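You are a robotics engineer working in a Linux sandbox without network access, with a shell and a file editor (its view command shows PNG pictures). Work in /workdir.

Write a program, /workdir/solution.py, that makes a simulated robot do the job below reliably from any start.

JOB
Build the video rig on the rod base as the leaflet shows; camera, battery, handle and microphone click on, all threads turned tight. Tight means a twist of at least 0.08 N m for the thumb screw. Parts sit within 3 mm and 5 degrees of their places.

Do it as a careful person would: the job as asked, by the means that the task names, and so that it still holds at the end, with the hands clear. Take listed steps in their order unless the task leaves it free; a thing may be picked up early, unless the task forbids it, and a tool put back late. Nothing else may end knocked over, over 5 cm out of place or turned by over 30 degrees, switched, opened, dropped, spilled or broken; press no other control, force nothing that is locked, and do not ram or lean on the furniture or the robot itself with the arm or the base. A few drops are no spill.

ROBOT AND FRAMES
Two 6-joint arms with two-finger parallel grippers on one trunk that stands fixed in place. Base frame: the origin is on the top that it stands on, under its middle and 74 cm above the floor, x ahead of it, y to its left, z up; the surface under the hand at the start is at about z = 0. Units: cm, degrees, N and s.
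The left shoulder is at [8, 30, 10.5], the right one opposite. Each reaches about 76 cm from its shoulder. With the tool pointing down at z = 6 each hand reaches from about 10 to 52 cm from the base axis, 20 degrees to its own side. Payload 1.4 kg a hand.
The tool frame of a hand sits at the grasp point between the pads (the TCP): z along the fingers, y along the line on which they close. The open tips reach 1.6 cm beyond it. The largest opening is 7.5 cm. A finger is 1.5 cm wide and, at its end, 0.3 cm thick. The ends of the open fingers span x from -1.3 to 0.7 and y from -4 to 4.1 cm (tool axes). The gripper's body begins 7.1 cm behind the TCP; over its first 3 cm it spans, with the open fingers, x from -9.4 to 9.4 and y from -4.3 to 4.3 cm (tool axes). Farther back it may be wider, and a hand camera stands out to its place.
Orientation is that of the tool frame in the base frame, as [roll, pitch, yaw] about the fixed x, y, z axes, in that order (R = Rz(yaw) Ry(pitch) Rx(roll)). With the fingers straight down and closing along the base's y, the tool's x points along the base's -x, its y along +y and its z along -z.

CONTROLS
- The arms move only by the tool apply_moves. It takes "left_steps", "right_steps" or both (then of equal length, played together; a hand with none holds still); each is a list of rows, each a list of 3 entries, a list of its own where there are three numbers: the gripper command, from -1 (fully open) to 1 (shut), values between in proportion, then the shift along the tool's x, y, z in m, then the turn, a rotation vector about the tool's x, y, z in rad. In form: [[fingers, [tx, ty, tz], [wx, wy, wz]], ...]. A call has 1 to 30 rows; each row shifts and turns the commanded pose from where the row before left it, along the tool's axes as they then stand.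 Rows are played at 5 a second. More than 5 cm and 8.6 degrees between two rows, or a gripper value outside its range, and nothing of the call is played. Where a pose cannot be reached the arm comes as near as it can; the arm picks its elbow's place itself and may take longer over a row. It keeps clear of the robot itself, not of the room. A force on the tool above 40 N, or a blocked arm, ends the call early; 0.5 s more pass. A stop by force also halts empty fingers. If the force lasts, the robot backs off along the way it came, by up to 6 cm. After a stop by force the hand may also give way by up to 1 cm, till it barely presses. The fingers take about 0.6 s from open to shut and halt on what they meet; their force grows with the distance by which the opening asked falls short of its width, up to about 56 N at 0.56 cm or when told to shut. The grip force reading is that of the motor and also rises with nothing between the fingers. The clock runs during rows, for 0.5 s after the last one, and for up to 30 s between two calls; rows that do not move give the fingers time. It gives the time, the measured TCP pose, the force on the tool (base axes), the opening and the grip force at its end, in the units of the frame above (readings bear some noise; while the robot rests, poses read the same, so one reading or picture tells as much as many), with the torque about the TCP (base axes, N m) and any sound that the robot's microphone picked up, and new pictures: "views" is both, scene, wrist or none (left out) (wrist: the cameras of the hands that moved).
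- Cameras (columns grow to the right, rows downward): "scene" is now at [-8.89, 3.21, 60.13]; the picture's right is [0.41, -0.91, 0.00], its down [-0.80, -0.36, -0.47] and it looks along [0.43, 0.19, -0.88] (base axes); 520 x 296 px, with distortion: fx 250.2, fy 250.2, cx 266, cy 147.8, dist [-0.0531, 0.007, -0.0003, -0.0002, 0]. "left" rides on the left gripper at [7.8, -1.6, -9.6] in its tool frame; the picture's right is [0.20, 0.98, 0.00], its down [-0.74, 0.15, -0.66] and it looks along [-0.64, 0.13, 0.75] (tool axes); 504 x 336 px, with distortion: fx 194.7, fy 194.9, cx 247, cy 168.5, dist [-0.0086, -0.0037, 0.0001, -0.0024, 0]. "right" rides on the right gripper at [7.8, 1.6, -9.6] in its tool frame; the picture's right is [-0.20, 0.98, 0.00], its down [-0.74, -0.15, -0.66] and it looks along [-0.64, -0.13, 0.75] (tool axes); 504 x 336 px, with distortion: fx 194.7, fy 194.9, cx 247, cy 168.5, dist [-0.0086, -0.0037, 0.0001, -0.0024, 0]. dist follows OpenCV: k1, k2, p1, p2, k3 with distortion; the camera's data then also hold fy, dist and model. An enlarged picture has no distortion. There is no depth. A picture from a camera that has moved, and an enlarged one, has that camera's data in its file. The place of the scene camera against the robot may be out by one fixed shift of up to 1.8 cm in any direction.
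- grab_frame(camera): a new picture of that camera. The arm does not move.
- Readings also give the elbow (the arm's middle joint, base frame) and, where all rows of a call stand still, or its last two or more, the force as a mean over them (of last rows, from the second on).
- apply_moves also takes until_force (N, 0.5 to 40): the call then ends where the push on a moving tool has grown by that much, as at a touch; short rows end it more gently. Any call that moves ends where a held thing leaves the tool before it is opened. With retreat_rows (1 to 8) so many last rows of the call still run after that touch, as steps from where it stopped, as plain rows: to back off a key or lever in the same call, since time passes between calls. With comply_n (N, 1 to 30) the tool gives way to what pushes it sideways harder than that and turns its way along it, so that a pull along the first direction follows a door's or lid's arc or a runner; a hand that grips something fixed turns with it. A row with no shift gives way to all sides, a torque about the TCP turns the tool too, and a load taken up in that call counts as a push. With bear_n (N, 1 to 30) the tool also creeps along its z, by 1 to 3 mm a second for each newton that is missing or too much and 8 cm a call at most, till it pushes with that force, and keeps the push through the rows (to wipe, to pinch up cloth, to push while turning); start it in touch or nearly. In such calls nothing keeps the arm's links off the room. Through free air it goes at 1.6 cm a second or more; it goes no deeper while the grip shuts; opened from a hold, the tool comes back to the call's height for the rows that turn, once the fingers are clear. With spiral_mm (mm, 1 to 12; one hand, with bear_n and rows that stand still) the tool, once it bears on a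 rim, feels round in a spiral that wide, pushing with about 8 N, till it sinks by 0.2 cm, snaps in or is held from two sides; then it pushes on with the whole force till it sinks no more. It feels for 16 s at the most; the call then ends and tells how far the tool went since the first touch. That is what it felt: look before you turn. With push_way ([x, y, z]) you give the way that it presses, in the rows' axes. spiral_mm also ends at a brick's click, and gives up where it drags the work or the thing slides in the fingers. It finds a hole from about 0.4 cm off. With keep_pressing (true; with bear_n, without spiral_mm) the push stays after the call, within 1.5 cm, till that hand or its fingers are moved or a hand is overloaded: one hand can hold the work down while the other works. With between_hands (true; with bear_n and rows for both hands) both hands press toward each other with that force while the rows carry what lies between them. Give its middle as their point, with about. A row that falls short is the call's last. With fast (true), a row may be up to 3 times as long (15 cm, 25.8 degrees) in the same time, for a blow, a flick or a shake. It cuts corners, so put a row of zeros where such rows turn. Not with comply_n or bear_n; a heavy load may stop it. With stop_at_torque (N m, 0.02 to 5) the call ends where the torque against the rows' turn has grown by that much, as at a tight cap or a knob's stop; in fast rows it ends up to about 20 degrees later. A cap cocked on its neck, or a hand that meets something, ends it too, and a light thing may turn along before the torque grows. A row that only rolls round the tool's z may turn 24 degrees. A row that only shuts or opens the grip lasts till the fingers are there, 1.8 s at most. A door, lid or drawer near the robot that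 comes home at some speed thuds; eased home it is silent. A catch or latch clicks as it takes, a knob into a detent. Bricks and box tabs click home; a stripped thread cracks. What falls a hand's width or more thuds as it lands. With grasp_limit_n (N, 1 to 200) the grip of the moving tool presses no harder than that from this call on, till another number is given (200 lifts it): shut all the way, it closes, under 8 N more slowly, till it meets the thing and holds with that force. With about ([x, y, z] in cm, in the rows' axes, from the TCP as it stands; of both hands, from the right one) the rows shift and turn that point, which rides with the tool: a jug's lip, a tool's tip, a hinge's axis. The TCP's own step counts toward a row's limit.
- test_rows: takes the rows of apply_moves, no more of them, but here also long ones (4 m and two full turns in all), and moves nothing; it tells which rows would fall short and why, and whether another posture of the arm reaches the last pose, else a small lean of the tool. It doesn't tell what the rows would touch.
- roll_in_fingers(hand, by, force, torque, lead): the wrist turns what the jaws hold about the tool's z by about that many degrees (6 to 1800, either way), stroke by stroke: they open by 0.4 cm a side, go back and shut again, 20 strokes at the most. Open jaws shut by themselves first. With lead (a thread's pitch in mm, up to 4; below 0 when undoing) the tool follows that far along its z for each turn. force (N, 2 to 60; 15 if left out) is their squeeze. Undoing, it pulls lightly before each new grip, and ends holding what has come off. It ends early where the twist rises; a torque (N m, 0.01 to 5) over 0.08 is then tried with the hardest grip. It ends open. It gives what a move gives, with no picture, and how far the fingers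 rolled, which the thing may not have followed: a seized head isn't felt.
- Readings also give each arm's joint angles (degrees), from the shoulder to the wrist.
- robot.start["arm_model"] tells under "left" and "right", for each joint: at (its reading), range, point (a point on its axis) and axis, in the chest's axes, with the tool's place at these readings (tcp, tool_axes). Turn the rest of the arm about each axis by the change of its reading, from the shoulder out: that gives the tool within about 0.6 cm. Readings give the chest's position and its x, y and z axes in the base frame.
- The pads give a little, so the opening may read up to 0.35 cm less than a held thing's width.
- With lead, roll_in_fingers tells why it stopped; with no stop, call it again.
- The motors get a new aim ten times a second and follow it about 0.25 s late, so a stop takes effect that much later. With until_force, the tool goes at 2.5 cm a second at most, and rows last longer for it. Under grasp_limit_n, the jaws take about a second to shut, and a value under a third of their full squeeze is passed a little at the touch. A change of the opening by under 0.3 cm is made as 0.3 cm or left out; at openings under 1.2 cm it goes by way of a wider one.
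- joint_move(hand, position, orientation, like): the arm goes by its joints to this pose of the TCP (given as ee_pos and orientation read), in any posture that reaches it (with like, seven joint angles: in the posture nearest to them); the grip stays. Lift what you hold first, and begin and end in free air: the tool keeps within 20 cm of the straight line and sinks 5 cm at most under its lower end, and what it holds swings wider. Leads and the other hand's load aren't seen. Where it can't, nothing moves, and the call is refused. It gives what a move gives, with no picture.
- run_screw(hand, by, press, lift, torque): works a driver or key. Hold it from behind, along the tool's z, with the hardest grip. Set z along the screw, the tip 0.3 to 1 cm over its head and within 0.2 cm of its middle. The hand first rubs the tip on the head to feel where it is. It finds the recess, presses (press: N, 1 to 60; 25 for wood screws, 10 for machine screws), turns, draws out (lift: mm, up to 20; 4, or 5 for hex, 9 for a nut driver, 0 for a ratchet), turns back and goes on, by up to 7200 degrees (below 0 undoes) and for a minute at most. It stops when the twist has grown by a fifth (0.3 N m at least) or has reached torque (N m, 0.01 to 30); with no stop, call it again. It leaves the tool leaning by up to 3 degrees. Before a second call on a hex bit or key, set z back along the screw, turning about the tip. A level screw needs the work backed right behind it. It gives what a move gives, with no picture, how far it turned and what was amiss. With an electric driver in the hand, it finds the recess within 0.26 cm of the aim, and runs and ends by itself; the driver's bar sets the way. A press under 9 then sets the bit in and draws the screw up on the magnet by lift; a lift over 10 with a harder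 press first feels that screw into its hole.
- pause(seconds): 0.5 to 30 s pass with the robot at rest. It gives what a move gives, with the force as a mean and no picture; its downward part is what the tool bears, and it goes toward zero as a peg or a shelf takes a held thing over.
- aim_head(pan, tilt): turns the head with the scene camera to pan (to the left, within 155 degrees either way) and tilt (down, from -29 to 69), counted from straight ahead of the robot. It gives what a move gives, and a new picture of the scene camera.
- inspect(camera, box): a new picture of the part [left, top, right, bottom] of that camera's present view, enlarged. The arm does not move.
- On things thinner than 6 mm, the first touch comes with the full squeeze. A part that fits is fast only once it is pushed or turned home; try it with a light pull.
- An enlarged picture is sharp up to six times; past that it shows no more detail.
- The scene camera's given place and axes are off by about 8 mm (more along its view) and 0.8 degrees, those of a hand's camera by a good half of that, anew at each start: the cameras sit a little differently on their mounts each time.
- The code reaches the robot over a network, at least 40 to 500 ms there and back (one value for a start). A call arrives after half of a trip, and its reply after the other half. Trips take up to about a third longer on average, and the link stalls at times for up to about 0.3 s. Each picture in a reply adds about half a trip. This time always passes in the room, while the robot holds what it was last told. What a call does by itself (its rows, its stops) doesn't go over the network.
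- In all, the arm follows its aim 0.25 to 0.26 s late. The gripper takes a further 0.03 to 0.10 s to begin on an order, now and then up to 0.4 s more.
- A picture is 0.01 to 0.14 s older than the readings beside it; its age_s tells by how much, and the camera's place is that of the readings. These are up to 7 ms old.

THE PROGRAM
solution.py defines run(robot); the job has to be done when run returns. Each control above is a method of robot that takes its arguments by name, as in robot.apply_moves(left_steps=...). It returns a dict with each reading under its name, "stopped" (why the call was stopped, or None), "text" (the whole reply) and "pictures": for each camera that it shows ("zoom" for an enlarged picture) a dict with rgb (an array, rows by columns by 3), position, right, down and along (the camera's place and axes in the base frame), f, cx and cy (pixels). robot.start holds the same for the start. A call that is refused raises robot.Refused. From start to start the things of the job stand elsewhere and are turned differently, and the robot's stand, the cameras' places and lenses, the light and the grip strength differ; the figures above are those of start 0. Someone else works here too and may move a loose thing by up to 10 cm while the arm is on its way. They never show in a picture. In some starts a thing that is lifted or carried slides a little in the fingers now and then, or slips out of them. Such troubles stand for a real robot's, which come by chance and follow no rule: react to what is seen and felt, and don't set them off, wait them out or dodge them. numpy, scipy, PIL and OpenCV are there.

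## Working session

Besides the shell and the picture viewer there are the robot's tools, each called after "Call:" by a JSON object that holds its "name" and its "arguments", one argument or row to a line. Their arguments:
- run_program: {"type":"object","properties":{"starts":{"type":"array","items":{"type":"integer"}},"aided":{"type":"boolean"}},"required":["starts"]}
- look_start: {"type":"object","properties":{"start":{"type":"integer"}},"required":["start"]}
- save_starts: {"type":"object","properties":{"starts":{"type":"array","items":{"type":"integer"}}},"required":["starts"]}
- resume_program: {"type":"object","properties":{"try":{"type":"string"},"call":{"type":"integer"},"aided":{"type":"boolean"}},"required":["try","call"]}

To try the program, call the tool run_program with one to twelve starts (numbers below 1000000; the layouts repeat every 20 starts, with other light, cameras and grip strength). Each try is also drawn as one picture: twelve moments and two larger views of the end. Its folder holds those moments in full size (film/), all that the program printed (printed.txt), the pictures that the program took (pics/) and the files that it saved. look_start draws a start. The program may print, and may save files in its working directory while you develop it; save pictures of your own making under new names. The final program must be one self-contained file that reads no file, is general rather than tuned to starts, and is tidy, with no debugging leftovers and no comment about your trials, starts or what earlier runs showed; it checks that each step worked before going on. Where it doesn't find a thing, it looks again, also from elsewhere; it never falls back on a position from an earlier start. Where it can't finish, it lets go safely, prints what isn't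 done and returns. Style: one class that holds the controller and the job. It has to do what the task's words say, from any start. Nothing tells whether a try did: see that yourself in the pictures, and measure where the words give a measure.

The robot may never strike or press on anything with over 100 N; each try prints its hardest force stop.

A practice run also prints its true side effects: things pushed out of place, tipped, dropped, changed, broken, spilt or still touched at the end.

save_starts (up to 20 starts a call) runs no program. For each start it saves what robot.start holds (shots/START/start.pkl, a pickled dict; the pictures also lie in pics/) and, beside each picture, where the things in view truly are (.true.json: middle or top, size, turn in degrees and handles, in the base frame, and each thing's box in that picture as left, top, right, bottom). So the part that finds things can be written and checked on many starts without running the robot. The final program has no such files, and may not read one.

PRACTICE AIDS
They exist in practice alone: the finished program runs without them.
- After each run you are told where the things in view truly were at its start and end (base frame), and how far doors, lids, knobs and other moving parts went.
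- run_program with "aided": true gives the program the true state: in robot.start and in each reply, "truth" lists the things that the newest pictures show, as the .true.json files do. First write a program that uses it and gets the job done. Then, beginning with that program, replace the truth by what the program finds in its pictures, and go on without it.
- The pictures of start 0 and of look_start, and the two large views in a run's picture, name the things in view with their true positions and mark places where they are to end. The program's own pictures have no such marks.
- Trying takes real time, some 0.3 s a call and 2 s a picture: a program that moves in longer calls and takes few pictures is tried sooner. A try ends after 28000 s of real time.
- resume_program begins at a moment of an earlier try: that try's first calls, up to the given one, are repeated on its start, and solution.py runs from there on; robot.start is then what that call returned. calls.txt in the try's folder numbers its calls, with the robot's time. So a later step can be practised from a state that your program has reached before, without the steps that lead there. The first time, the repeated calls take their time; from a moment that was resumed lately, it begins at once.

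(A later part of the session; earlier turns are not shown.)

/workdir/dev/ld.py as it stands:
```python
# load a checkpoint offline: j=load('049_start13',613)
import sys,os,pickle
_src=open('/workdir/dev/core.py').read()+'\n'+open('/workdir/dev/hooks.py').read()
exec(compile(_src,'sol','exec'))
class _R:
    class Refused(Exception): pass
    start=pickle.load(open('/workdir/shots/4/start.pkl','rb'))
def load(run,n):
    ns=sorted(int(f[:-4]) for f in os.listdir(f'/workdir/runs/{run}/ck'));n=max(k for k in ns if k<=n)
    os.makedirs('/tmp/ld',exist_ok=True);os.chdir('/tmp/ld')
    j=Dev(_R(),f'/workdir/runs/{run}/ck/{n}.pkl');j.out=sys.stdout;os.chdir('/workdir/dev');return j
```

```bash
cd /workdir; cat src/d_belief.py
```

```text
# ---------------------------------------------------------------- the controller

class RigBuilder:
    """Keeps one joint estimate of the arms, cameras and parts, and builds the rig with it."""

    def __init__(self, robot):
        self.robot = robot
        self.rng = np.random.default_rng(0)
        self.kinds = kinds_of_parts()
        self.stand, self.keep_out = stand_shape(), keep_out_shape()
        self.bench, self.furniture = bench_shapes(base_solids() + holder_solids())
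        self.building_room = shape([box(both(7), (-12, 27), (0, 20), "white")], 5)
        self.slots, self.parents, self.values, self.cov = {}, {}, {}, np.zeros((0, 0))
        self.parts, self.entered, self.placed, self.tight, self.snaps = {}, {}, {}, set(), 0
        self.doing, self.handled, self.mishaps, self.fumbles = (None, None), set(), {}, []
        self.false_leads, self.refuted, self.last_seen = [], {}, {}
        self.lenses, self.board = dict(robot.start["pictures"]), {}
        self.motors, self.grip = {}, {hand: -1.0 for hand in HANDS}
        self.margin, self.headroom, self.squeeze = 4.0, 0.0, 0.0
        self.note(robot.start)
        self.aims = dict(self.motors)
        self.add("stand", "bench", np.eye(4), spread([2, 2, 0.3], [0.8, 0.8, 2]))
        self.add("base", "bench", np.eye(4), np.zeros((6, 6)))
        for hand in HANDS:
            mount = inverse(self.tool_reading(hand)) @ make_view(self.lenses[hand]).given
            self.add(hand + " arm", "stand", np.zeros(6), np.radians(1.6) ** 2 * np.eye(6))
            self.add(hand, hand + " arm", np.eye(4), GIVE)
            self.add(hand + " camera", hand, mount, spread([0.3, 0.3, 0.7], 0.5))

    # ------------------------------------------------------------ the estimate

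    def add(self, name, parent, value, cov):
        """Enter a pose on its parent, or an arm's joint offsets, in the estimate."""
        if name not in self.slots:
            self.slots[name] = slice(len(self.cov), len(self.cov) + 6)
            self.cov = np.pad(self.cov, (0, 6))
        slot = self.slots[name]
        self.cov[slot] = self.cov[:, slot] = 0
        self.cov[slot, slot] = cov
        self.parents[name], self.values[name] = parent, value

    def locate(self, name):
        """A pose in the world, and the rates at which the estimate's errors twist it."""
        if name == "bench":
            return np.eye(4), np.zeros((6, len(self.cov)))
        pose, rates = self.locate(self.parents[name])
        step, own = self.values[name], np.eye(6)
        if step.ndim == 1:
            hand = name.split()[0]
            points, axes, step = skeleton(hand, self.joints(hand))
            own = np.vstack([(np.cross(axes, step[:3, 3] - points) @ step[:3, :3]).T, (axes @ step[:3, :3]).T])
        rates = adjoint(inverse(step)) @ rates
        rates[:, self.slots[name]] += own
        return pose @ step, rates

    def pose(self, name):
        return self.locate(name)[0]

    def relation(self, name, base):
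        """One pose as seen from another, with its rates."""
        (pose, rates), (origin, origin_rates) = self.locate(name), self.locate(base)
        seen = inverse(origin) @ pose
        return seen, rates - adjoint(inverse(seen)) @ origin_rates

    def attach(self, name, parent):
        """From now on the part rides on another parent."""
        change = np.eye(len(self.cov))
        self.values[name], change[self.slots[name]] = self.relation(name, parent)
        self.cov = change @ self.cov @ change.T
        self.parents[name] = parent

    def relabel(self, name, spin):
        """Turn the frame of a part back by one of its symmetries."""
        slot, change = self.slots[name], adjoint(spin)
        self.values[name] = self.values[name] @ inverse(spin)
        self.cov[slot] = change @ self.cov[slot]
        self.cov[:, slot] = self.cov[:, slot] @ change.T

    def squared(self, name):
        return name in PARTS and self.parents[name] in HANDS and self.parts[name].firm

    def slack(self, name, shift, degrees):
        """Covariance of how a part may have moved: between the pads, along its opening, or over the table."""
        kind = self.parts[name]
        if self.parents[name] in HANDS:
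            free, origin = (1, 0, 1, 0, 1, 0), inverse(self.values[name])
        elif name in self.entered:
            place = self.entered[name].to
            swing = np.r_[X, Z] * (name == "hood")
            free, origin = np.r_[place.out, 0, 0, 0] + swing + (place.depth < 0.8), frame(kind.model.middle)
        else:
            free, origin = (1, 1, 0, 0, 0, 1), frame(kind.model.middle, self.pose(name)[:3, :3].T)
        most = np.repeat([shift, degrees], 3)
        least = 0 if self.squared(name) else np.minimum(most / 5, np.repeat([0.06, 2], 3))
        cov = spread(*np.where(free, most, least).reshape(2, 3))
        return without_spin(kind, adjoint(origin) @ cov @ adjoint(origin).T)

    def doubt(self, name, shift, degrees):
        """Allow for a part having moved by about so much."""
        self.cov[self.slots[name], self.slots[name]] += self.slack(name, shift, degrees)

    def absorb(self, rates, info, pull):
        """Take in a measurement of a twist, given in information form."""
        cross = self.cov @ rates.T
        gain = cross @ np.linalg.inv(np.eye(6) + info @ rates @ cross)
        change = gain @ pull
        self.cov -= gain @ info @ cross.T
        self.cov = (self.cov + self.cov.T) / 2
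        for name, slot in self.slots.items():
            value = self.values[name]
            self.values[name] = value + change[slot] if value.ndim == 1 else value @ from_twist(change[slot])

    def ground(self, name):
        """Take in that a loose part neither floats nor sinks into what it lies on."""
        solids = self.model(name).solids
        points = np.vstack([part.points for part in solids])
        rounding = np.concatenate([np.full(len(part.points), part.rounding) for part in solids])
        for highest in (0.65, -0.02, -0.02, -0.02):
            pose, rates = self.locate(name)
            at = carry(pose, points)
            room = at[:, 2] - rounding - floor_height(at, -0.4)
            propped = min(gaps(model, carry(inverse(place), at), rounding, 0.3).min() for model, place in self.obstacles([name]))
            if room.min() > highest or room.min() < -0.6 or propped < min(room.min(), 0.3):
                break
            rise = np.r_[pose[2, :3], np.cross(points[room.argmin()], pose[2, :3])]
            self.absorb(rates, np.outer(rise, rise) / 0.03 ** 2, -rise * room.min() / 0.03 ** 2)

    def lies_steadily(self, name):
        """Whether a loose part, as estimated, lies on one of its sides or else on an edge or another thing."""
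        kind, pose = self.parts[name], self.pose(name)
        downs = (kind.twins[:, None] @ kind.spins)[..., :3, :3] @ -pose[2, :3]
        return (np.max(downs @ np.transpose(kind.rests + kind.falls)) > (0.95 if kind.axis is None else 0.985)
                or np.ptp(floor_height(carry(pose, kind.hull))) > 0 or self.crowding(kind, pose, self.obstacles([name]), 1).min() < 0.4)

    def note(self, reply):
        """Take in the readings of a reply."""
        self.reply = reply
        self.snaps += str(reply.get("heard")).count("snap") - str(reply.get("heard")).count("pop")
        for hand in HANDS:
            angles = np.radians(reply[hand + "_joint angles"])[[0, 1, 3, 4, 5, 6]] - [0, 0, 0, 0, np.pi / 2, 0]
            angles[[0, 4, 5]] *= -SIDE[hand]
            motors = (angles + solve_arm(hand, self.tool_reading(hand))) / 2
            if hand in self.slots:
                kept, slot = np.exp(-np.linalg.norm(motors - self.motors[hand]) / 0.5), self.slots[hand]
                self.values[hand] = from_twist(kept * to_twist(self.values[hand]))
                self.cov[slot] *= kept
                self.cov[:, slot] *= kept
                self.cov[slot, slot] += (1 - kept ** 2) * GIVE
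            self.motors[hand] = motors
        return reply

    def tool_reading(self, hand):
        axes = Rotation.from_euler("xyz", self.reply[hand + "_orientation"], degrees=True).as_matrix()
        return frame(self.reply[hand + "_ee_pos"], axes)

    def opening(self, hand):
        return self.reply[hand + "_grip_width"]

    def burden(self, hand):
        """The middle of what a hand holds, in the tool's frame, and its weight."""
        name = self.held(hand)
        return (np.zeros(3), 0.0) if name is None else (self.middle(name, self.values[name]), self.parts[name].weight)

    def lag(self, hand):
        """How far the motors trail their aim, beyond what the burden explains."""
        return self.aims[hand] - self.motors[hand] + torques(hand, self.motors[hand], *self.burden(hand)) / STIFFNESS

    def joints(self, hand):
        """The true angles of an arm's joints."""
        motors, play = self.motors[hand], BACKLASH * np.clip(2 * self.lag(hand) / FRICTION_LAG, -1, 1)
        return motors + self.values[hand + " arm"] + sag(hand, motors, *self.burden(hand)) - play

    def joints_for(self, hand, tools, lean=0.0):
        """Joint angles for poses of the tool, which may lean outward by some degrees to reach them."""
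        tools = inverse(self.values["stand"]) @ tools @ inverse(self.values[hand])
        joints, used = solve_arm(hand, tools), 0
        for _ in range(5 * (lean > 0)):
            used = np.clip(used + 0.3 * (joints[..., 3] - UPPER[3] + 0.02), 0, np.radians(lean))
            plane = turn(2, joints[..., 0])
            axes = plane @ turn(1, -used) @ np.swapaxes(plane, -1, -2) @ tools[..., :3, :3]
            joints = solve_arm(hand, frame(tools[..., :3, 3], axes))
        return joints

    def model(self, name):
        if name in HANDS:
            return fingers_shape(self.opening(name))
        return self.bench if name == "bench" else self.parts[name].model

    def middle(self, name, pose=None):
        return carry(self.pose(name) if pose is None else pose, self.model(name).middle[None])[0]

    def held(self, hand):
        return next((name for name in self.parts if self.parents[name] == hand), None)

    def loose(self):
        return [name for name in PARTS if name in self.parts and self.parents[name] not in HANDS and name not in self.entered]

    def surface_height(self, spots):
        """The height of the table, the board or the rod base under spots."""
        on_base = carry(inverse(self.pose("base")), np.c_[spots[:, :2], np.zeros(len(spots))])
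        return np.where((np.abs(on_base[:, :2]) < (4.6, 9)).all(1), 4.8, floor_height(spots))

    def free_base(self):
        """From now on, allow for the rod base shifting on the board."""
        self.bench, self.furniture = bench_shapes(holder_solids())
        self.parts["base"] = SimpleNamespace(model=shape(base_solids()), axis=None, faintest=0.3)

    # ------------------------------------------------------------ seeing

    def take(self, camera, points=None, zoom=6.0):
        """A picture of a camera, enlarged around points of the world if there are any."""
        if points is None:
            picture = self.robot.grab_frame(camera=camera)["pictures"][camera]
        else:
            lens = self.lenses[camera]
            size = np.array(np.shape(lens["rgb"])[1::-1])
            seen = carry(inverse(self.pose(camera + " camera")), points)
            rays = (seen[:, :2] / np.maximum(seen[:, 2:], 1)).clip(-1.5, 1.5)
            square = np.sum(rays ** 2, 1, keepdims=True)
            bent = rays * (1 + lens["dist"][0] * square + lens["dist"][1] * square ** 2)
            pixels = (lens["f"] * bent + [lens["cx"], lens["cy"]]).clip(0, size)
            half = size / 2 * np.clip(np.max(1.15 * np.ptp(pixels, axis=0) / size), 1 / zoom, 0.98)
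            middle = np.clip((pixels.min(0) + pixels.max(0)) / 2, half + 1, size - half - 1)
            edges = [int(round(edge)) for edge in np.r_[middle - half, middle + half]]
            picture = self.robot.inspect(camera=camera, box=edges)["pictures"]["zoom"]
        view = make_view(picture)
        view.camera, view.board = camera, self.board.get(camera)
        return view

    def balls(self, hand, joints=None):
        """The balls of an arm and its hand in the world, in some posture or as they stand now."""
        arm, arm_radii, tool = arm_balls(hand, self.joints(hand) if joints is None else joints)
        middles, radii = hand_balls(hand, self.opening(hand))
        return carry(self.values["stand"], np.vstack([arm, carry(tool @ self.values[hand], middles)])), np.r_[arm_radii, radii]

    def screen(self, camera, name):
        """A test for which points, in a camera's frame, lie behind the arms or behind other things."""
        eye = self.pose(camera + " camera")
        middles, radii = (np.concatenate(column) for column in zip(*map(self.balls, HANDS)))
        middles = carry(inverse(eye), middles)
        reach = np.linalg.norm(middles, axis=1)
        radii = radii + 0.05 + 0.004 * reach
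        ahead = (reach > 6) & (name not in HANDS)
        middles, radii, reach = middles[ahead], radii[ahead], reach[ahead]
        others = [(self.model(other), inverse(self.pose(other)) @ eye)
                  for other in ["bench", *self.parts, *{camera} & set(HANDS)] if other != name]

        def blocked(points):
            rays, distance = unit(points), np.linalg.norm(points, axis=1)
            along = rays @ middles.T
            inside = radii ** 2 - reach ** 2 + along ** 2
            out = np.any((inside > 0) & (along > 0) & (along - np.sqrt(inside.clip(0)) < distance[:, None]), 1)
            for model, into in others:
                out |= hidden(model, into[:3, 3], carry(into, points - 0.25 * rays), None, 0.05)
            return out
        return blocked

    def match(self, view, name, least=0.6, tries=1):
        """The best fit of a known thing to a picture, if it shows well enough."""
        seen, rates = self.relation(name, view.camera + " camera")
        model, blocked = self.model(name), self.screen(view.camera, name)
        cov = rates @ self.cov @ rates.T + about_middle(model, seen, 0.05, 0.3)
        fits = [track(view, model, seen, cov, rng, blocked) for rng in [None] * (name in PARTS) + [self.rng] * tries]
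        fit = max((fit for fit in fits if fit), key=lambda fit: fit.support - fit.surprise, default=None)
        if fit is None or fit.count < 20 or fit.share < least or fit.surprise > 24:
            return None
        if name in self.parts:
            fit.colour = colour_match(view, model, fit.pose, blocked)
            if fit.colour < self.parts[name].faintest * least:
                return None
        return fit

    def observe(self, view, name, least=0.6, tries=1):
        """Take in where a picture shows a known thing."""
        fit = self.match(view, name, least, tries)
        if fit is not None:
            model, (seen, rates) = self.model(name), self.relation(name, view.camera + " camera")
            misfit = about_middle(model, seen, 0.02, 0.1)
            if name in PARTS:
                along_ray = (model.middle - inverse(seen)[:3, 3]) * 0.035 / model.radius
                misfit[:3, :3] += np.outer(along_ray, along_ray)
            if self.squared(name):
                hold = adjoint(inverse(self.values[name]))
                misfit += hold @ spread((0, 0.05, 0), (0.6, 0, 0.6)) @ hold.T
            soften = np.linalg.inv(np.eye(6) + fit.info @ misfit)
            self.absorb(rates, soften @ fit.info, soften @ (fit.info @ fit.twist + fit.pull))
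        return fit

    def pinched(self, name):
        """Whether a part that a hand holds reaches in between the pads."""
        pads = carry(inverse(self.values[name]), corners((-0.5, 0, 0.5), 0, (-0.4, 0.3, 0.9, 1.4)))
        return self.parents[name] not in HANDS or gaps(self.model(name), pads, np.zeros(len(pads)), 1).min() < 0.25

    def follow(self, views, name, slips, least=0.6):
        """Take in where pictures show a part; together they decide whether it has slipped by some cm and degrees."""
        values, cov, outcomes = self.values, self.cov, []
        showing = [self.shows(view.camera, name) > 0.2 for view in views]
        for (shift, degrees), first in [((0, 0), 0), *itertools.product(slips, range(len(views)))]:
            self.values, self.cov = dict(values), cov.copy()
            self.doubt(name, shift, degrees)
            fits = [self.observe(views[first], name, 0.78 if shift else least, 2 if shift else 1)]
            if not shift or fits[0] and self.pinched(name):
                fits += [self.observe(view, name, least) for view in views if view is not views[first]]
                score = sum(fit.support * fit.colour - fit.surprise for fit in fits if fit)
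                outcomes.append((0.95 * score - 12 - degrees / 2 if shift else score, any(fits), self.values, self.cov))
            if not shift and any(fits) and all(fit and fit.share > 0.9 and fit.surprise < 6 for fit in itertools.compress(fits, showing)):
                break
        _, seen, self.values, self.cov = max(outcomes, key=lambda outcome: outcome[0])
        return seen

    def observe_bench(self, views, slips=()):
        """Take in where pictures show the board and the rod base."""
        for view in views:
            self.observe(view, "bench")
        if "base" in self.parts:
            self.doubt("base", 0.02, 0.1)
            self.follow(views, "base", slips)

    def shows(self, camera, name):
        """The share of a part's near side that a camera can see."""
        size = np.array(np.shape(self.lenses[camera]["rgb"])[1::-1])
        view = SimpleNamespace(f=self.lenses[camera]["f"], size=size, centre=size / 2)
        return near_side(view, self.model(name), self.relation(name, camera + " camera")[0], self.screen(camera, name))[2].mean()

    def outline_of(self, name, grow=0.0):
        points = carry(self.pose(name), self.model(name).points)
        return np.vstack([points + grow * way for way in (X, -X, Y, -Y)])

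    def learn_board(self, view):
        """Take the board's colour in this camera as the reference for all other colours."""
        points = carry(inverse(self.pose(view.camera + " camera")), corners(np.arange(-9, 20), np.arange(-34, 48), 0.85))
        points = points[in_picture(view, project(view, points))]
        column, row = project(view, points[~self.screen(view.camera, None)(points)]).astype(int).T
        view.board = self.board[view.camera] = np.median(view.image[row, column], 0)

    # ------------------------------------------------------------ finding things

    def aim_head(self, pan, tilt):
        before = self.lenses["scene"]
        self.lenses["scene"] = self.note(self.robot.aim_head(pan=pan, tilt=tilt))["pictures"]["scene"]
        view = make_view(self.lenses["scene"])
        error = inverse(make_view(before).given) @ self.values["scene camera"] if "scene camera" in self.slots else np.eye(4)
        self.add("scene camera", "stand", view.given @ error, spread(1.3, 0.9))
        view.camera = "scene"
        return view

    def tiles(self):
        """Two enlarged scene pictures that cover the work area."""
        return [self.take("scene", corners((-12, 22), both(19, y), 2), 2.0) for y in (-15, 29)]

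    def find_bench(self):
        spots = corners(np.arange(14, 48, 0.6), np.arange(-48, 48, 0.6), 0)
        for pan, tilt in ((0, 55), (-20, 52), (20, 52)):
            view = self.aim_head(pan, tilt)
            pixels = project(view, carry(inverse(view.given), spots))
            column, row = pixels[in_picture(view, pixels)].astype(int).T
            colours = view.image[row, column]
            warmth = np.log((colours[:, 1] + 20) / (colours[:, 2] + 20))
            view.board = np.median(colours[warmth > np.percentile(warmth, 60)], 0)
            fits = [track(view, self.bench, inverse(view.given) @ pose, spread(1.3, [1, 1, 2]), self.rng)
                    for _, pose in 2 * guesses(view, view.given, self.bench, 0, [-Z], spots[:, :2], lambda at: 0 * at[:, 0], 2)]
            fit = max((fit for fit in fits if fit), key=lambda fit: fit.support, default=None)
            if fit is None or fit.share < 0.45:
                continue
            found = view.given @ fit.pose
            self.values["stand"] = inverse(frame(found[:3, 3] * [1, 1, 0], turn(2, np.arctan2(found[1, 0], found[0, 0]))))
            self.values["scene camera"] = inverse(fit.pose @ self.values["stand"])
            views = self.tiles()
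            if all([self.observe(tile, "bench", 0.45, 2) for tile in views]):
                self.learn_board(view)
                return self.find_leaflet(view)
        raise RuntimeError("the rod base was not found")

    def find_leaflet(self, view):
        """See where the leaflet leans behind the board."""
        model, eye = leaflet_shape(), self.pose("scene camera")
        poses = [frame((25.5, y, 0.7), turn(1, np.radians(30.2))) for y in np.arange(-10, 23, 4)]
        cov = about_middle(model, poses[0], (2, 2, 0.05), (0.05, 0.2, 3))
        fits = [fit for pose in poses if (fit := track(view, model, inverse(eye) @ pose, cov, self.rng)) and fit.share > 0.6]
        if fits:
            self.keep_out = keep_out_shape(eye @ max(fits, key=lambda fit: fit.support).pose)

    def mask_known(self, view):
        """Rule out the colours of what has been found already, where it lies in the picture."""
        view.colours = None
        maps, back = colour_maps(view), inverse(self.pose(view.camera + " camera"))
        for hand in HANDS:
            middles, radii = self.balls(hand)
            for middle, radius in zip(carry(back, middles), radii):
                if middle[2] > 6:
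                    for colour in LOOK_ALIKES[1]:
                        cv2.circle(maps[COLOURS.index(colour)], tuple(project(view, middle).astype(int).tolist()),
                                   int(view.f * radius / middle[2]), 0.1, -1)
        for model, pose in self.obstacles():
            seen = back @ pose
            for part in model.solids[:1] if model is self.keep_out else model.solids:
                points = carry(seen, part.points + part.rounding * np.sign(part.points - part.middle))
                if points[:, 2].min() > 2:
                    rim = cv2.convexHull(np.round(project(view, points)).astype(np.int32))
                    for colour in next(group for group in LOOK_ALIKES if part.colour in group):
                        cv2.fillConvexPoly(maps[COLOURS.index(colour)], rim, 0.1)

    def clashes(self, kind, pose):
        """Whether a part at this pose would lie inside something else."""
        points = carry(pose, kind.hull)
        return any(np.mean(gaps(model, carry(inverse(at), points), np.zeros(len(points)), 0.1) < -0.3) > 0.25
                   for model, at in self.obstacles())

    def identify(self, view, name, near, reach):
        """Look for a part within reach of a point of the world, and enter it if it is clearly there."""
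        kind, eye = self.kinds[PARTS[name]], self.pose(view.camera + " camera")
        self.mask_known(view)
        steps = np.arange(-reach, reach + 0.1, 0.3)

        def likely(downs, count):
            spots = corners(steps, steps, 0)[:, :2] + near[:2]
            return [pose for _, pose in guesses(view, eye, kind.model, kind.key, downs, spots, self.surface_height, count)
                    if not self.clashes(kind, pose)]
        poses = [(pose, OVERHANGING if np.ptp(floor_height(carry(pose, kind.hull))) else RESTING, 1.0)
                 for pose in likely(kind.rests + kind.falls, 10)]
        if name in self.handled:
            poses += [(pose, PROPPED, 0.85) for pose in likely(kind.tilts, 25)]
        poses += [(seat, SEATED, 1.2) for seat in SEATS.get(PARTS[name], []) if np.linalg.norm(seat[:2, 3] - near[:2]) < reach + 2]
        blocked, best = self.screen(view.camera, name), (0, None, None)
        for (pose, play, bonus), rng in itertools.product(poses, (None, self.rng)):
            fit = track(view, kind.model, inverse(eye) @ pose, looseness(kind, pose, *play), rng, blocked)
            if fit is not None and fit.count > 25 and fit.share > 0.74:
                colour, shown = colour_match(view, kind.model, fit.pose, blocked), near_side(view, kind.model, fit.pose, blocked)[2]
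                score = bonus * fit.support * colour ** 2
                clear = colour > max(kind.faintest, 0.43 / fit.share) and shown.mean() > 0.55
                if clear and score > best[0] and (play is SEATED or not self.clashes(kind, eye @ fit.pose)):
                    best = score, eye @ fit.pose, play
        if best[1] is None:
            return False
        expected = self.values[name][:3, :3] if name in self.handled else AS_LAID_OUT
        pose = max(best[1] @ kind.twins, key=lambda twin: np.sum(twin[:3, :3] * expected))
        self.add(name, "bench", pose, looseness(kind, pose, *best[2]))
        self.parts[name] = kind
        self.observe(view, name)
        if best[2] is not SEATED:
            self.ground(name)
        if best[2] in (OVERHANGING, PROPPED):
            ray = np.r_[0.4 * unit((eye[:3, 3] - self.middle(name)) @ self.pose(name)[:3, :3]), 0, 0, 0]
            self.cov[self.slots[name], self.slots[name]] += np.outer(ray, ray)
        return True

    def search(self, views, names):
        """Look for parts all over some pictures, and check each likely place in an enlarged one."""
        spots = corners(np.arange(-26, 28, 0.4), np.arange(-48, 60, 0.4), 0)[:, :2]
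        for name in names:
            kind, likely = self.kinds[PARTS[name]], []
            for view in views:
                view.board = self.board[view.camera]
                self.mask_known(view)
                eye, blocked = self.pose(view.camera + " camera"), self.screen(view.camera, name)
                likely += [(score, pose, view.camera) for score, pose in
                           guesses(view, eye, kind.model, kind.key, kind.rests + kind.falls, spots, self.surface_height, 6)
                           if not self.clashes(kind, pose)]
                likely += [(0.9 * colour_match(view, kind.model, inverse(eye) @ seat, blocked) ** 2, seat, view.camera)
                           for seat in SEATS.get(PARTS[name], [])]
            leads, tried = [], []
            for score, pose, camera in likely:
                near = carry(pose, kind.model.solids[kind.key].middle[None])[0]
                failures = sum(other == name and np.linalg.norm(near - spot) < 2 for other, spot in self.false_leads)
                refuted = camera == "scene" and np.linalg.norm(near - self.refuted.get(name, np.inf)) < 2
                leads += [(score * 0.7 ** failures, near, pose, camera)] * int(score > 0.1 and not refuted)
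            for _, near, pose, camera in sorted(leads, key=lambda lead: -lead[0]):
                if len(tried) == 5 or any(np.linalg.norm(near - other) < 2 for other in tried):
                    continue
                zoom = self.take(camera, carry(pose, 1.3 * (kind.model.points - kind.model.middle) + kind.model.middle),
                                 6.0 if camera == "scene" else 3.0)
                if self.identify(zoom, name, near, min(3.0, 0.6 * kind.model.radius + 0.3)):
                    break
                tried.append(near)
                self.false_leads.append((name, near))

    def missing(self):
        return [name for name in PARTS if name not in self.parts]

    def forget(self, name):
        self.last_seen[name] = self.pose(name)[:3, 3]
        self.attach(name, "bench")
        self.parts.pop(name, None)
        self.entered.pop(name, None)
        self.placed = {step: other for step, other in self.placed.items() if other != name}
```

```bash
cd /workdir/dev; timeout 550 python3 t59.py 056_start58 056_start53 2>&1 | cut -c1-190 | head -120
```

```text
start58 107 l est [ 2.95 17.53  3.26] yaw -0.8 pitch -2.5 true [ 3.  17.5  3. ] 0.0 15 [2.1, 4.0] err [-0.05  0.03  0.26] next 5.31
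start58 111 l est [ 2.93 16.78  3.08] yaw 0.1 pitch -0.2 true [ 3.  16.8  2.8] 1.0 15 [1.6, 4.1] err [-0.07 -0.02  0.28] next 5.31
start58 121 l est [ 2.83 16.02  3.07] yaw 0.3 pitch 1.0 true [ 2.9 16.1  2.8] 2.0 15 [1.4, 4.2] err [-0.07 -0.08  0.27] next 5.38
start58 131 l est [ 2.99 15.99  3.18] yaw 0.6 pitch 1.1 true [ 3.1 16.   2.9] 2.0 16 [1.4, 4.3] err [-0.11 -0.01  0.28] next 5.4
start58 138 l est [ 3.11 16.65  2.79] yaw 0.9 pitch 3.0 true [ 3.2 16.6  2.6] 2.0 15 [1.2, 4.1] err [-0.09  0.05  0.19] next 5.4
start58 150 l est [ 2.98 16.03  2.99] yaw 0.3 pitch 0.1 true [ 3.1 16.   2.8] 1.0 15 [1.6, 4.0] err [-0.12  0.03  0.19] next 5.46
start58 161 l est [ 2.93 16.    3.23] yaw 0.2 pitch 0.5 true [ 3.  16.   2.9] 1.0 15 [1.6, 4.3] err [-0.07  0.    0.33] next 5.32
start58 170 l est [ 2.95 16.    3.17] yaw 0.5 pitch 1.3 true [ 3.1 16.   2.9] 2.0 15 [1.5, 4.3] err [-0.15  0.    0.27] next 5.53
start58 177 l est [ 2.89 16.73  2.83] yaw 0.8 pitch 3.1 true [ 3.  16.7  2.6] 2.0 15 [1.2, 4.0] err [-0.11  0.03  0.23] next 5.53
start58 187 l est [ 3.1  16.03  3.11] yaw 0.0 pitch -0.3 true [ 3.2 16.   2.8] 1.0 15 [1.6, 4.0] err [-0.1   0.03  0.31] next 5.4
start58 196 l est [ 2.88 16.    2.93] yaw 0.5 pitch 1.2 true [ 3.  16.   2.6] 2.0 15 [1.3, 4.0] err [-0.12 -0.    0.33] next 5.41
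start58 207 l est [ 2.95 16.    3.35] yaw 0.1 pitch 0.3 true [ 3.1 16.   3. ] 2.0 15 [1.7, 4.4] err [-0.15 -0.    0.35] next 5.41
start58 214 l est [ 3.26 16.01  3.28] yaw 0.8 pitch 0.9 true [ 3.4 16.   2.9] 2.0 15 [1.5, 4.3] err [-0.14  0.01  0.38] next 5.45
start58 225 l est [ 3.26 16.43  3.14] yaw 1.0 pitch 1.3 true [ 3.5 16.5  2.8] 2.0 15 [1.4, 4.2] err [-0.24 -0.07  0.34] next 5.45
start58 229 l est [ 3.16 17.52  3.1 ] yaw 0.2 pitch -0.3 true [ 3.3 17.5  2.7] 2.0 15 [1.4, 4.0] err [-0.14  0.02  0.4 ] next 5.45
start58 233 l est [ 2.83 16.73  3.04] yaw -0.4 pitch -0.1 true [ 3.  16.7  2.7] 1.0 15 [1.3, 4.0] err [-0.17  0.03  0.34] next 5.45
start58 239 l est [ 2.96 16.02  3.1 ] yaw 0.5 pitch 1.5 true [ 3.1 16.   2.7] 2.0 16 [1.2, 4.2] err [-0.14  0.02  0.4 ] next 5.43
start58 250 l est [ 3.01 16.03  2.94] yaw 0.6 pitch 1.3 true [ 3.2 16.   2.6] 2.0 15 [1.2, 4.0] err [-0.19  0.03  0.34] next 5.39
start58 257 l est [ 2.94 16.42  2.77] yaw 0.5 pitch 1.3 true [ 3.1 16.5  2.5] 2.0 15 [1.1, 3.9] err [-0.16 -0.08  0.27] next 5.39
start58 266 l est [ 3.   15.97  3.19] yaw 0.1 pitch 0.6 true [ 3.1 16.   2.9] 2.0 15 [1.5, 4.2] err [-0.1  -0.03  0.29] next 5.49
start58 275 l est [ 2.98 16.03  2.79] yaw 0.5 pitch 2.0 true [ 3.1 16.   2.5] 2.0 15 [1.1, 4.0] err [-0.12  0.03  0.29] next 5.38
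start58 284 l est [ 3.07 15.98  3.34] yaw 0.4 pitch 0.0 true [ 3.2 16.   3. ] 2.0 15 [1.7, 4.3] err [-0.13 -0.02  0.34] next 5.42
start58 291 l est [ 3.22 16.56  3.25] yaw 0.4 pitch 0.5 true [ 3.3 16.6  3. ] 2.0 15 [1.7, 4.3] err [-0.08 -0.04  0.25] next 5.42
start58 303 l est [ 3.15 15.98  3.22] yaw 0.3 pitch 0.6 true [ 3.3 16.   2.9] 2.0 15 [1.6, 4.3] err [-0.15 -0.02  0.32] next 5.51
start58 312 l est [ 2.83 15.99  3.07] yaw 0.4 pitch 1.4 true [ 3.  16.   2.8] 2.0 15 [1.4, 4.2] err [-0.17 -0.01  0.27] next 5.32
start58 322 l est [ 3.   16.06  3.25] yaw 0.5 pitch 0.7 true [ 3.1 16.   2.9] 2.0 15 [1.5, 4.2] err [-0.1   0.06  0.35] next 5.43
start58 330 l est [ 3.25 16.    3.1 ] yaw 0.4 pitch 0.4 true [ 3.4 16.   2.7] 2.0 15 [1.4, 4.1] err [-0.15 -0.    0.4 ] next 5.09
start58 377 l est [ 2.83 17.48  2.88] yaw -0.2 pitch 0.0 true [ 2.8 17.5  2.9] 0.0 19 [1.8, 3.9] err [ 0.03 -0.02 -0.02] next 5.09
start58 381 l est [ 3.09 16.89  3.09] yaw 0.4 pitch 0.5 true [ 3.1 16.9  3.1] 1.0 19 [2.0, 4.1] err [-0.01 -0.01 -0.01] next 5.09
start58 390 l est [ 2.92 15.59  3.2 ] yaw 0.7 pitch 1.0 true [ 2.9 15.7  3.1] 1.0 18 [2.0, 4.3] err [ 0.02 -0.11  0.1 ] next 5.13
start58 398 l est [ 2.84 15.42  3.25] yaw 0.7 pitch 0.5 true [ 2.9 15.5  3.2] 1.0 18 [2.1, 4.3] err [-0.06 -0.08  0.05] next 5.12
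start58 405 l est [ 2.81 16.67  3.03] yaw 0.6 pitch 1.0 true [ 2.8 16.7  3. ] 1.0 18 [1.9, 4.1] err [ 0.01 -0.03  0.03] next 5.12
start58 479 l est [-3.27 17.42  3.17] yaw -0.7 pitch -2.4 true [-3.1 17.4  3. ] 0.0 15 [2.1, 4.0] err [-0.17  0.02  0.17] next 5.46
start58 483 l est [-2.93 16.81  2.94] yaw 0.1 pitch 0.1 true [-2.8 16.8  2.8] 1.0 15 [1.6, 3.9] err [-0.13  0.01  0.14] next 5.46
start58 493 l est [-3.01 16.    3.11] yaw 0.0 pitch 0.5 true [-2.9 16.   2.9] 1.0 15 [1.7, 4.2] err [-0.11 -0.    0.21] next 5.31
start58 502 l est [-2.98 15.98  3.17] yaw 0.6 pitch 1.9 true [-2.8 16.   2.9] 1.0 16 [1.6, 4.3] err [-0.18 -0.02  0.27] next 5.39
start58 509 l est [-2.99 16.53  3.02] yaw 0.5 pitch 2.2 true [-2.9 16.5  2.9] 1.0 16 [1.5, 4.3] err [-0.09  0.03  0.12] next 5.39
start58 517 l est [-3.03 15.96  3.15] yaw 0.5 pitch 1.1 true [-2.9 15.9  3. ] 1.0 15 [1.8, 4.2] err [-0.13  0.06  0.15] next 5.42
start58 526 l est [-3.1  16.01  3.14] yaw 0.4 pitch 0.9 true [-2.9 16.   3. ] 1.0 16 [1.7, 4.2] err [-0.2   0.01  0.14] next 5.56
start58 536 l est [-3.21 15.8   3.26] yaw -0.2 pitch 0.5 true [-3.  16.   3.1] 1.0 16 [1.7, 4.4] err [-0.21 -0.2   0.16] next 5.39
start58 543 l est [-3.17 16.6   3.08] yaw -0.1 pitch 1.6 true [-3.1 16.7  3. ] 1.0 16 [1.7, 4.3] err [-0.07 -0.1   0.08] next 5.39
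start58 551 l est [-2.8  15.97  3.25] yaw 0.0 pitch 1.0 true [-2.7 16.1  3.2] 1.0 15 [1.9, 4.4] err [-0.1  -0.13  0.05] next 5.38
start58 559 l est [-3.19 16.06  2.93] yaw 0.4 pitch 1.1 true [-3.  16.1  2.8] 1.0 15 [1.6, 4.1] err [-0.19 -0.04  0.13] next 5.4
start58 568 l est [-2.89 16.04  3.48] yaw 0.1 pitch 0.6 true [-2.7 16.1  3.3] 1.0 15 [2.1, 4.6] err [-0.19 -0.06  0.18] next 5.44
start58 576 l est [-2.85 16.02  3.01] yaw 0.4 pitch 1.4 true [-2.7 16.1  2.9] 1.0 15 [1.6, 4.2] err [-0.15 -0.08  0.11] next 5.51
start58 585 l est [-2.75 16.65  2.79] yaw 0.6 pitch 1.6 true [-2.6 16.7  2.7] 1.0 15 [1.4, 4.0] err [-0.15 -0.05  0.09] next 5.51
start58 589 l est [-2.93 17.61  2.85] yaw 0.2 pitch 0.5 true [-2.7 17.7  2.7] 1.0 15 [1.6, 3.8] err [-0.23 -0.09  0.15] next 5.51
start58 593 l est [-2.99 16.72  3.12] yaw 0.0 pitch -0.1 true [-2.9 16.7  3. ] 1.0 15 [1.9, 4.0] err [-0.09  0.02  0.12] next 5.51
start58 599 l est [-2.97 15.99  3.11] yaw -0.4 pitch 0.4 true [-2.8 16.1  2.9] 0.0 15 [1.7, 4.1] err [-0.17 -0.11  0.21] next 5.43
start58 608 l est [-2.87 16.    3.09] yaw 0.7 pitch 1.5 true [-2.7 16.1  2.9] 1.0 16 [1.7, 4.2] err [-0.17 -0.1   0.19] next 5.3
start58 615 l est [-2.61 16.64  2.88] yaw 1.0 pitch 1.4 true [-2.5 16.7  2.8] 2.0 16 [1.5, 4.1] err [-0.11 -0.06  0.08] next 5.3
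start58 627 l est [-3.16 15.81  3.2 ] yaw 0.1 pitch 0.2 true [-2.9 16.   3. ] 1.0 15 [1.7, 4.2] err [-0.26 -0.19  0.2 ] next 5.32
start58 636 l est [-3.02 15.81  2.95] yaw 0.2 pitch 2.3 true [-2.9 16.   2.8] 1.0 16 [1.4, 4.2] err [-0.12 -0.19  0.15] next 5.15
start58 648 l est [-3.06 15.85  3.44] yaw 0.2 pitch 1.8 true [-2.9 16.   3.3] 1.0 16 [1.9, 4.6] err [-0.16 -0.15  0.14] next 5.3
start58 655 l est [-3.09 16.45  3.39] yaw 0.2 pitch 1.5 true [-3.  16.6  3.2] 1.0 16 [1.9, 4.6] err [-0.09 -0.15  0.19] next 5.3
start58 664 l est [-3.02 15.99  3.37] yaw -0.0 pitch 1.2 true [-2.9 16.1  3.2] 1.0 16 [1.9, 4.5] err [-0.12 -0.11  0.17] next 5.27
start58 671 l est [-3.13 15.67  3.35] yaw -0.2 pitch 0.3 true [-3.  15.8  3.2] 1.0 16 [2.0, 4.4] err [-0.13 -0.13  0.15] next 5.33
start58 682 l est [-2.96 15.96  3.42] yaw 0.1 pitch 0.1 true [-2.8 16.   3.2] 1.0 15 [2.0, 4.4] err [-0.16 -0.04  0.22] next 5.46
start58 692 l est [-2.79 16.04  2.92] yaw 0.3 pitch 2.1 true [-2.6 16.1  2.7] 1.0 16 [1.4, 4.1] err [-0.19 -0.06  0.22] next 5.17
start58 757 r est [-2.98 17.1   2.99] yaw -0.3 pitch -0.9 true [-2.9 17.1  3. ] -1.0 45 [1.8, 4.2] err [-0.08  0.   -0.01] next 5.17
start58 761 r est [-3.14 16.8   2.9 ] yaw 0.3 pitch -0.2 true [-3.1 16.8  2.9] 0.0 46 [1.8, 4.0] err [-0.04 -0.    0.  ] next 5.17
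start53 105 l est [ 3.04 17.57  3.1 ] yaw -0.2 pitch 0.2 true [ 3.  17.6  3.1] 0.0 15 [2.1, 4.1] err [ 0.04 -0.03 -0.  ] next 5.12
start53 109 l est [ 3.03 16.74  2.95] yaw 0.1 pitch -0.1 true [ 3.  16.8  3. ] 1.0 15 [2.0, 4.0] err [ 0.03 -0.06 -0.05] next 5.12
start53 149 l est [-2.92 17.55  3.39] yaw 0.0 pitch -0.2 true [-2.9 17.5  3.4] 0.0 2 [2.6, 4.1] err [-0.02  0.05 -0.01] next 5.2
start53 153 l est [-3.04 16.65  2.85] yaw -0.1 pitch 0.2 true [-3.  16.6  2.8] 0.0 2 [2.0, 3.7] err [-0.04  0.05  0.05] next 5.2
start53 160 l est [-3.03 15.65  3.15] yaw 0.2 pitch 0.3 true [-3.  15.7  3.1] 1.0 2 [2.2, 4.0] err [-0.03 -0.05  0.05] next 5.42
start53 168 l est [-3.14 15.94  3.11] yaw 0.1 pitch 0.1 true [-3.1 16.   2.9] 0.0 3 [1.9, 4.0] err [-0.04 -0.06  0.21] next 5.46
start53 177 l est [-3.13 16.64  2.91] yaw 0.2 pitch 1.8 true [-3.  16.6  2.9] 0.0 3 [1.9, 3.9] err [-0.13  0.04  0.01] next 5.46
start53 187 l est [-3.03 16.04  3.07] yaw 0.2 pitch -0.2 true [-3.  16.1  2.9] 0.0 2 [1.9, 3.9] err [-0.03 -0.06  0.17] next 5.36
start53 194 l est [-2.94 15.98  2.96] yaw 0.3 pitch 0.4 true [-2.9 16.   2.7] 1.0 4 [1.6, 3.9] err [-0.04 -0.02  0.26] next 5.37
start53 202 l est [-3.1  16.    3.12] yaw 0.1 pitch 0.2 true [-3.  16.   2.8] 0.0 4 [1.6, 4.0] err [-0.1   0.    0.32] next 5.43
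start53 211 l est [-3.06 16.68  2.92] yaw 0.3 pitch 2.9 true [-2.9 16.7  2.8] 1.0 4 [1.6, 4.0] err [-0.16 -0.02  0.12] next 5.43
start53 222 l est [-2.97 15.97  3.05] yaw 0.2 pitch 0.8 true [-2.9 16.   2.9] 0.0 3 [1.9, 3.9] err [-0.07 -0.03  0.15] next 5.4
start53 230 l est [-3.23 15.97  3.08] yaw 0.4 pitch -0.3 true [-3.1 16.   2.8] 1.0 3 [1.8, 3.8] err [-0.13 -0.03  0.28] next 5.32
start53 238 l est [-3.05 15.94  3.21] yaw 0.3 pitch 1.2 true [-3. 16.  3.] 1.0 4 [1.8, 4.1] err [-0.05 -0.06  0.21] next 5.35
start53 246 l est [-2.96 15.97  2.96] yaw 0.4 pitch 0.5 true [-2.9 16.   2.7] 1.0 3 [1.5, 3.8] err [-0.06 -0.03  0.26] next 5.34
start53 255 l est [-2.87 16.75  2.72] yaw 0.6 pitch 2.4 true [-2.8 16.8  2.7] 1.0 3 [1.6, 3.8] err [-0.07 -0.05  0.02] next 5.34
start53 259 l est [-2.88 17.68  3.  ] yaw 0.4 pitch 0.2 true [-2.8 17.7  2.9] 1.0 2 [2.1, 3.7] err [-0.08 -0.02  0.1 ] next 5.34
start53 263 l est [-3.12 16.71  2.98] yaw -0.4 pitch -0.0 true [-3.  16.7  2.9] 0.0 1 [2.1, 3.7] err [-0.12  0.01  0.08] next 5.34
start53 269 l est [-3.16 15.9   3.16] yaw 0.3 pitch 0.2 true [-3.1 15.9  3. ] 1.0 2 [2.1, 3.9] err [-0.06  0.    0.16] next 5.35
start53 276 l est [-3.07 15.95  3.15] yaw 0.3 pitch 0.6 true [-3.  16.   2.9] 1.0 3 [1.9, 4.0] err [-0.07 -0.05  0.25] next 5.32
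start53 285 l est [-3.07 16.54  3.11] yaw 0.3 pitch 2.0 true [-2.9 16.5  3. ] 1.0 3 [2.0, 4.1] err [-0.17  0.04  0.11] next 5.32
start53 298 l est [-3.04 15.84  3.1 ] yaw 0.1 pitch 0.3 true [-3.  15.8  3. ] 1.0 2 [2.1, 3.9] err [-0.04  0.04  0.1 ] next 5.49
start53 307 l est [-3.12 15.96  3.05] yaw -0.1 pitch -0.3 true [-3.1 16.   2.8] 0.0 3 [1.8, 3.9] err [-0.02 -0.04  0.25] next 5.37
start53 315 l est [-3.19 15.93  3.17] yaw -0.0 pitch 0.3 true [-3.2 16.   2.9] 0.0 4 [1.7, 4.1] err [ 0.01 -0.07  0.27] next 5.43
start53 324 l est [-3.17 16.75  2.96] yaw 0.2 pitch 2.7 true [-3.1 16.7  2.9] 1.0 3 [1.8, 4.0] err [-0.07  0.05  0.06] next 5.43
start53 334 l est [-2.95 16.09  3.07] yaw 0.5 pitch 0.9 true [-2.9 16.1  3. ] 1.0 2 [2.1, 3.9] err [-0.05 -0.01  0.07] next 5.38
start53 341 l est [-3.13 16.    3.03] yaw 0.2 pitch -0.5 true [-3.  16.   2.8] 1.0 2 [1.9, 3.8] err [-0.13 -0.    0.23] next 5.31
start53 348 l est [-3.01 15.95  3.22] yaw 0.3 pitch 1.5 true [-2.9 15.9  3. ] 1.0 3 [1.9, 4.2] err [-0.11  0.05  0.22] next 5.34
start53 357 l est [-2.87 16.    2.9 ] yaw 0.4 pitch 0.8 true [-2.8 16.   2.7] 1.0 3 [1.6, 3.8] err [-0.07 -0.    0.2 ] next 5.29
start53 406 l est [-2.96 17.66  3.12] yaw 0.2 pitch 0.6 true [-2.9 17.6  3. ] 0.0 3 [2.1, 3.9] err [-0.06  0.06  0.12] next 5.29
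start53 410 l est [-3.01 16.83  2.95] yaw 0.1 pitch 0.2 true [-2.9 16.7  2.8] 0.0 2 [2.0, 3.7] err [-0.11  0.13  0.15] next 5.29
start53 416 l est [-3.02 15.81  3.18] yaw 0.1 pitch 0.4 true [-2.9 15.8  3.1] 0.0 3 [2.2, 4.0] err [-0.12  0.01  0.08] next 5.37
start53 427 l est [-3.18 15.96  2.9 ] yaw 0.1 pitch 1.1 true [-3.1 16.   2.8] 0.0 3 [1.8, 3.8] err [-0.08 -0.04  0.1 ] next 5.31
start53 434 l est [-3.36 16.55  2.9 ] yaw 0.1 pitch 1.3 true [-3.3 16.6  2.8] 0.0 3 [1.8, 3.9] err [-0.06 -0.05  0.1 ] next 5.31
start53 443 l est [-3.09 15.9   3.14] yaw 0.1 pitch 0.0 true [-3.1 15.9  3. ] 0.0 3 [2.1, 4.0] err [0.01 0.   0.14] next 5.32
start53 451 l est [-3.22 15.98  2.69] yaw 0.4 pitch 1.5 true [-3.2 16.   2.6] 1.0 3 [1.6, 3.7] err [-0.02 -0.02  0.09] next 5.1
start53 460 l est [-3.22 15.4   3.27] yaw 0.7 pitch 0.1 true [-3.2 15.4  3.2] 1.0 2 [2.3, 4.1] err [-0.02 -0.    0.07] next 5.06
start53 467 l est [-3.09 16.62  3.24] yaw 0.9 pitch 0.8 true [-3.1 16.6  3.2] 1.0 2 [2.3, 4.2] err [0.01 0.02 0.04] next 5.06
```

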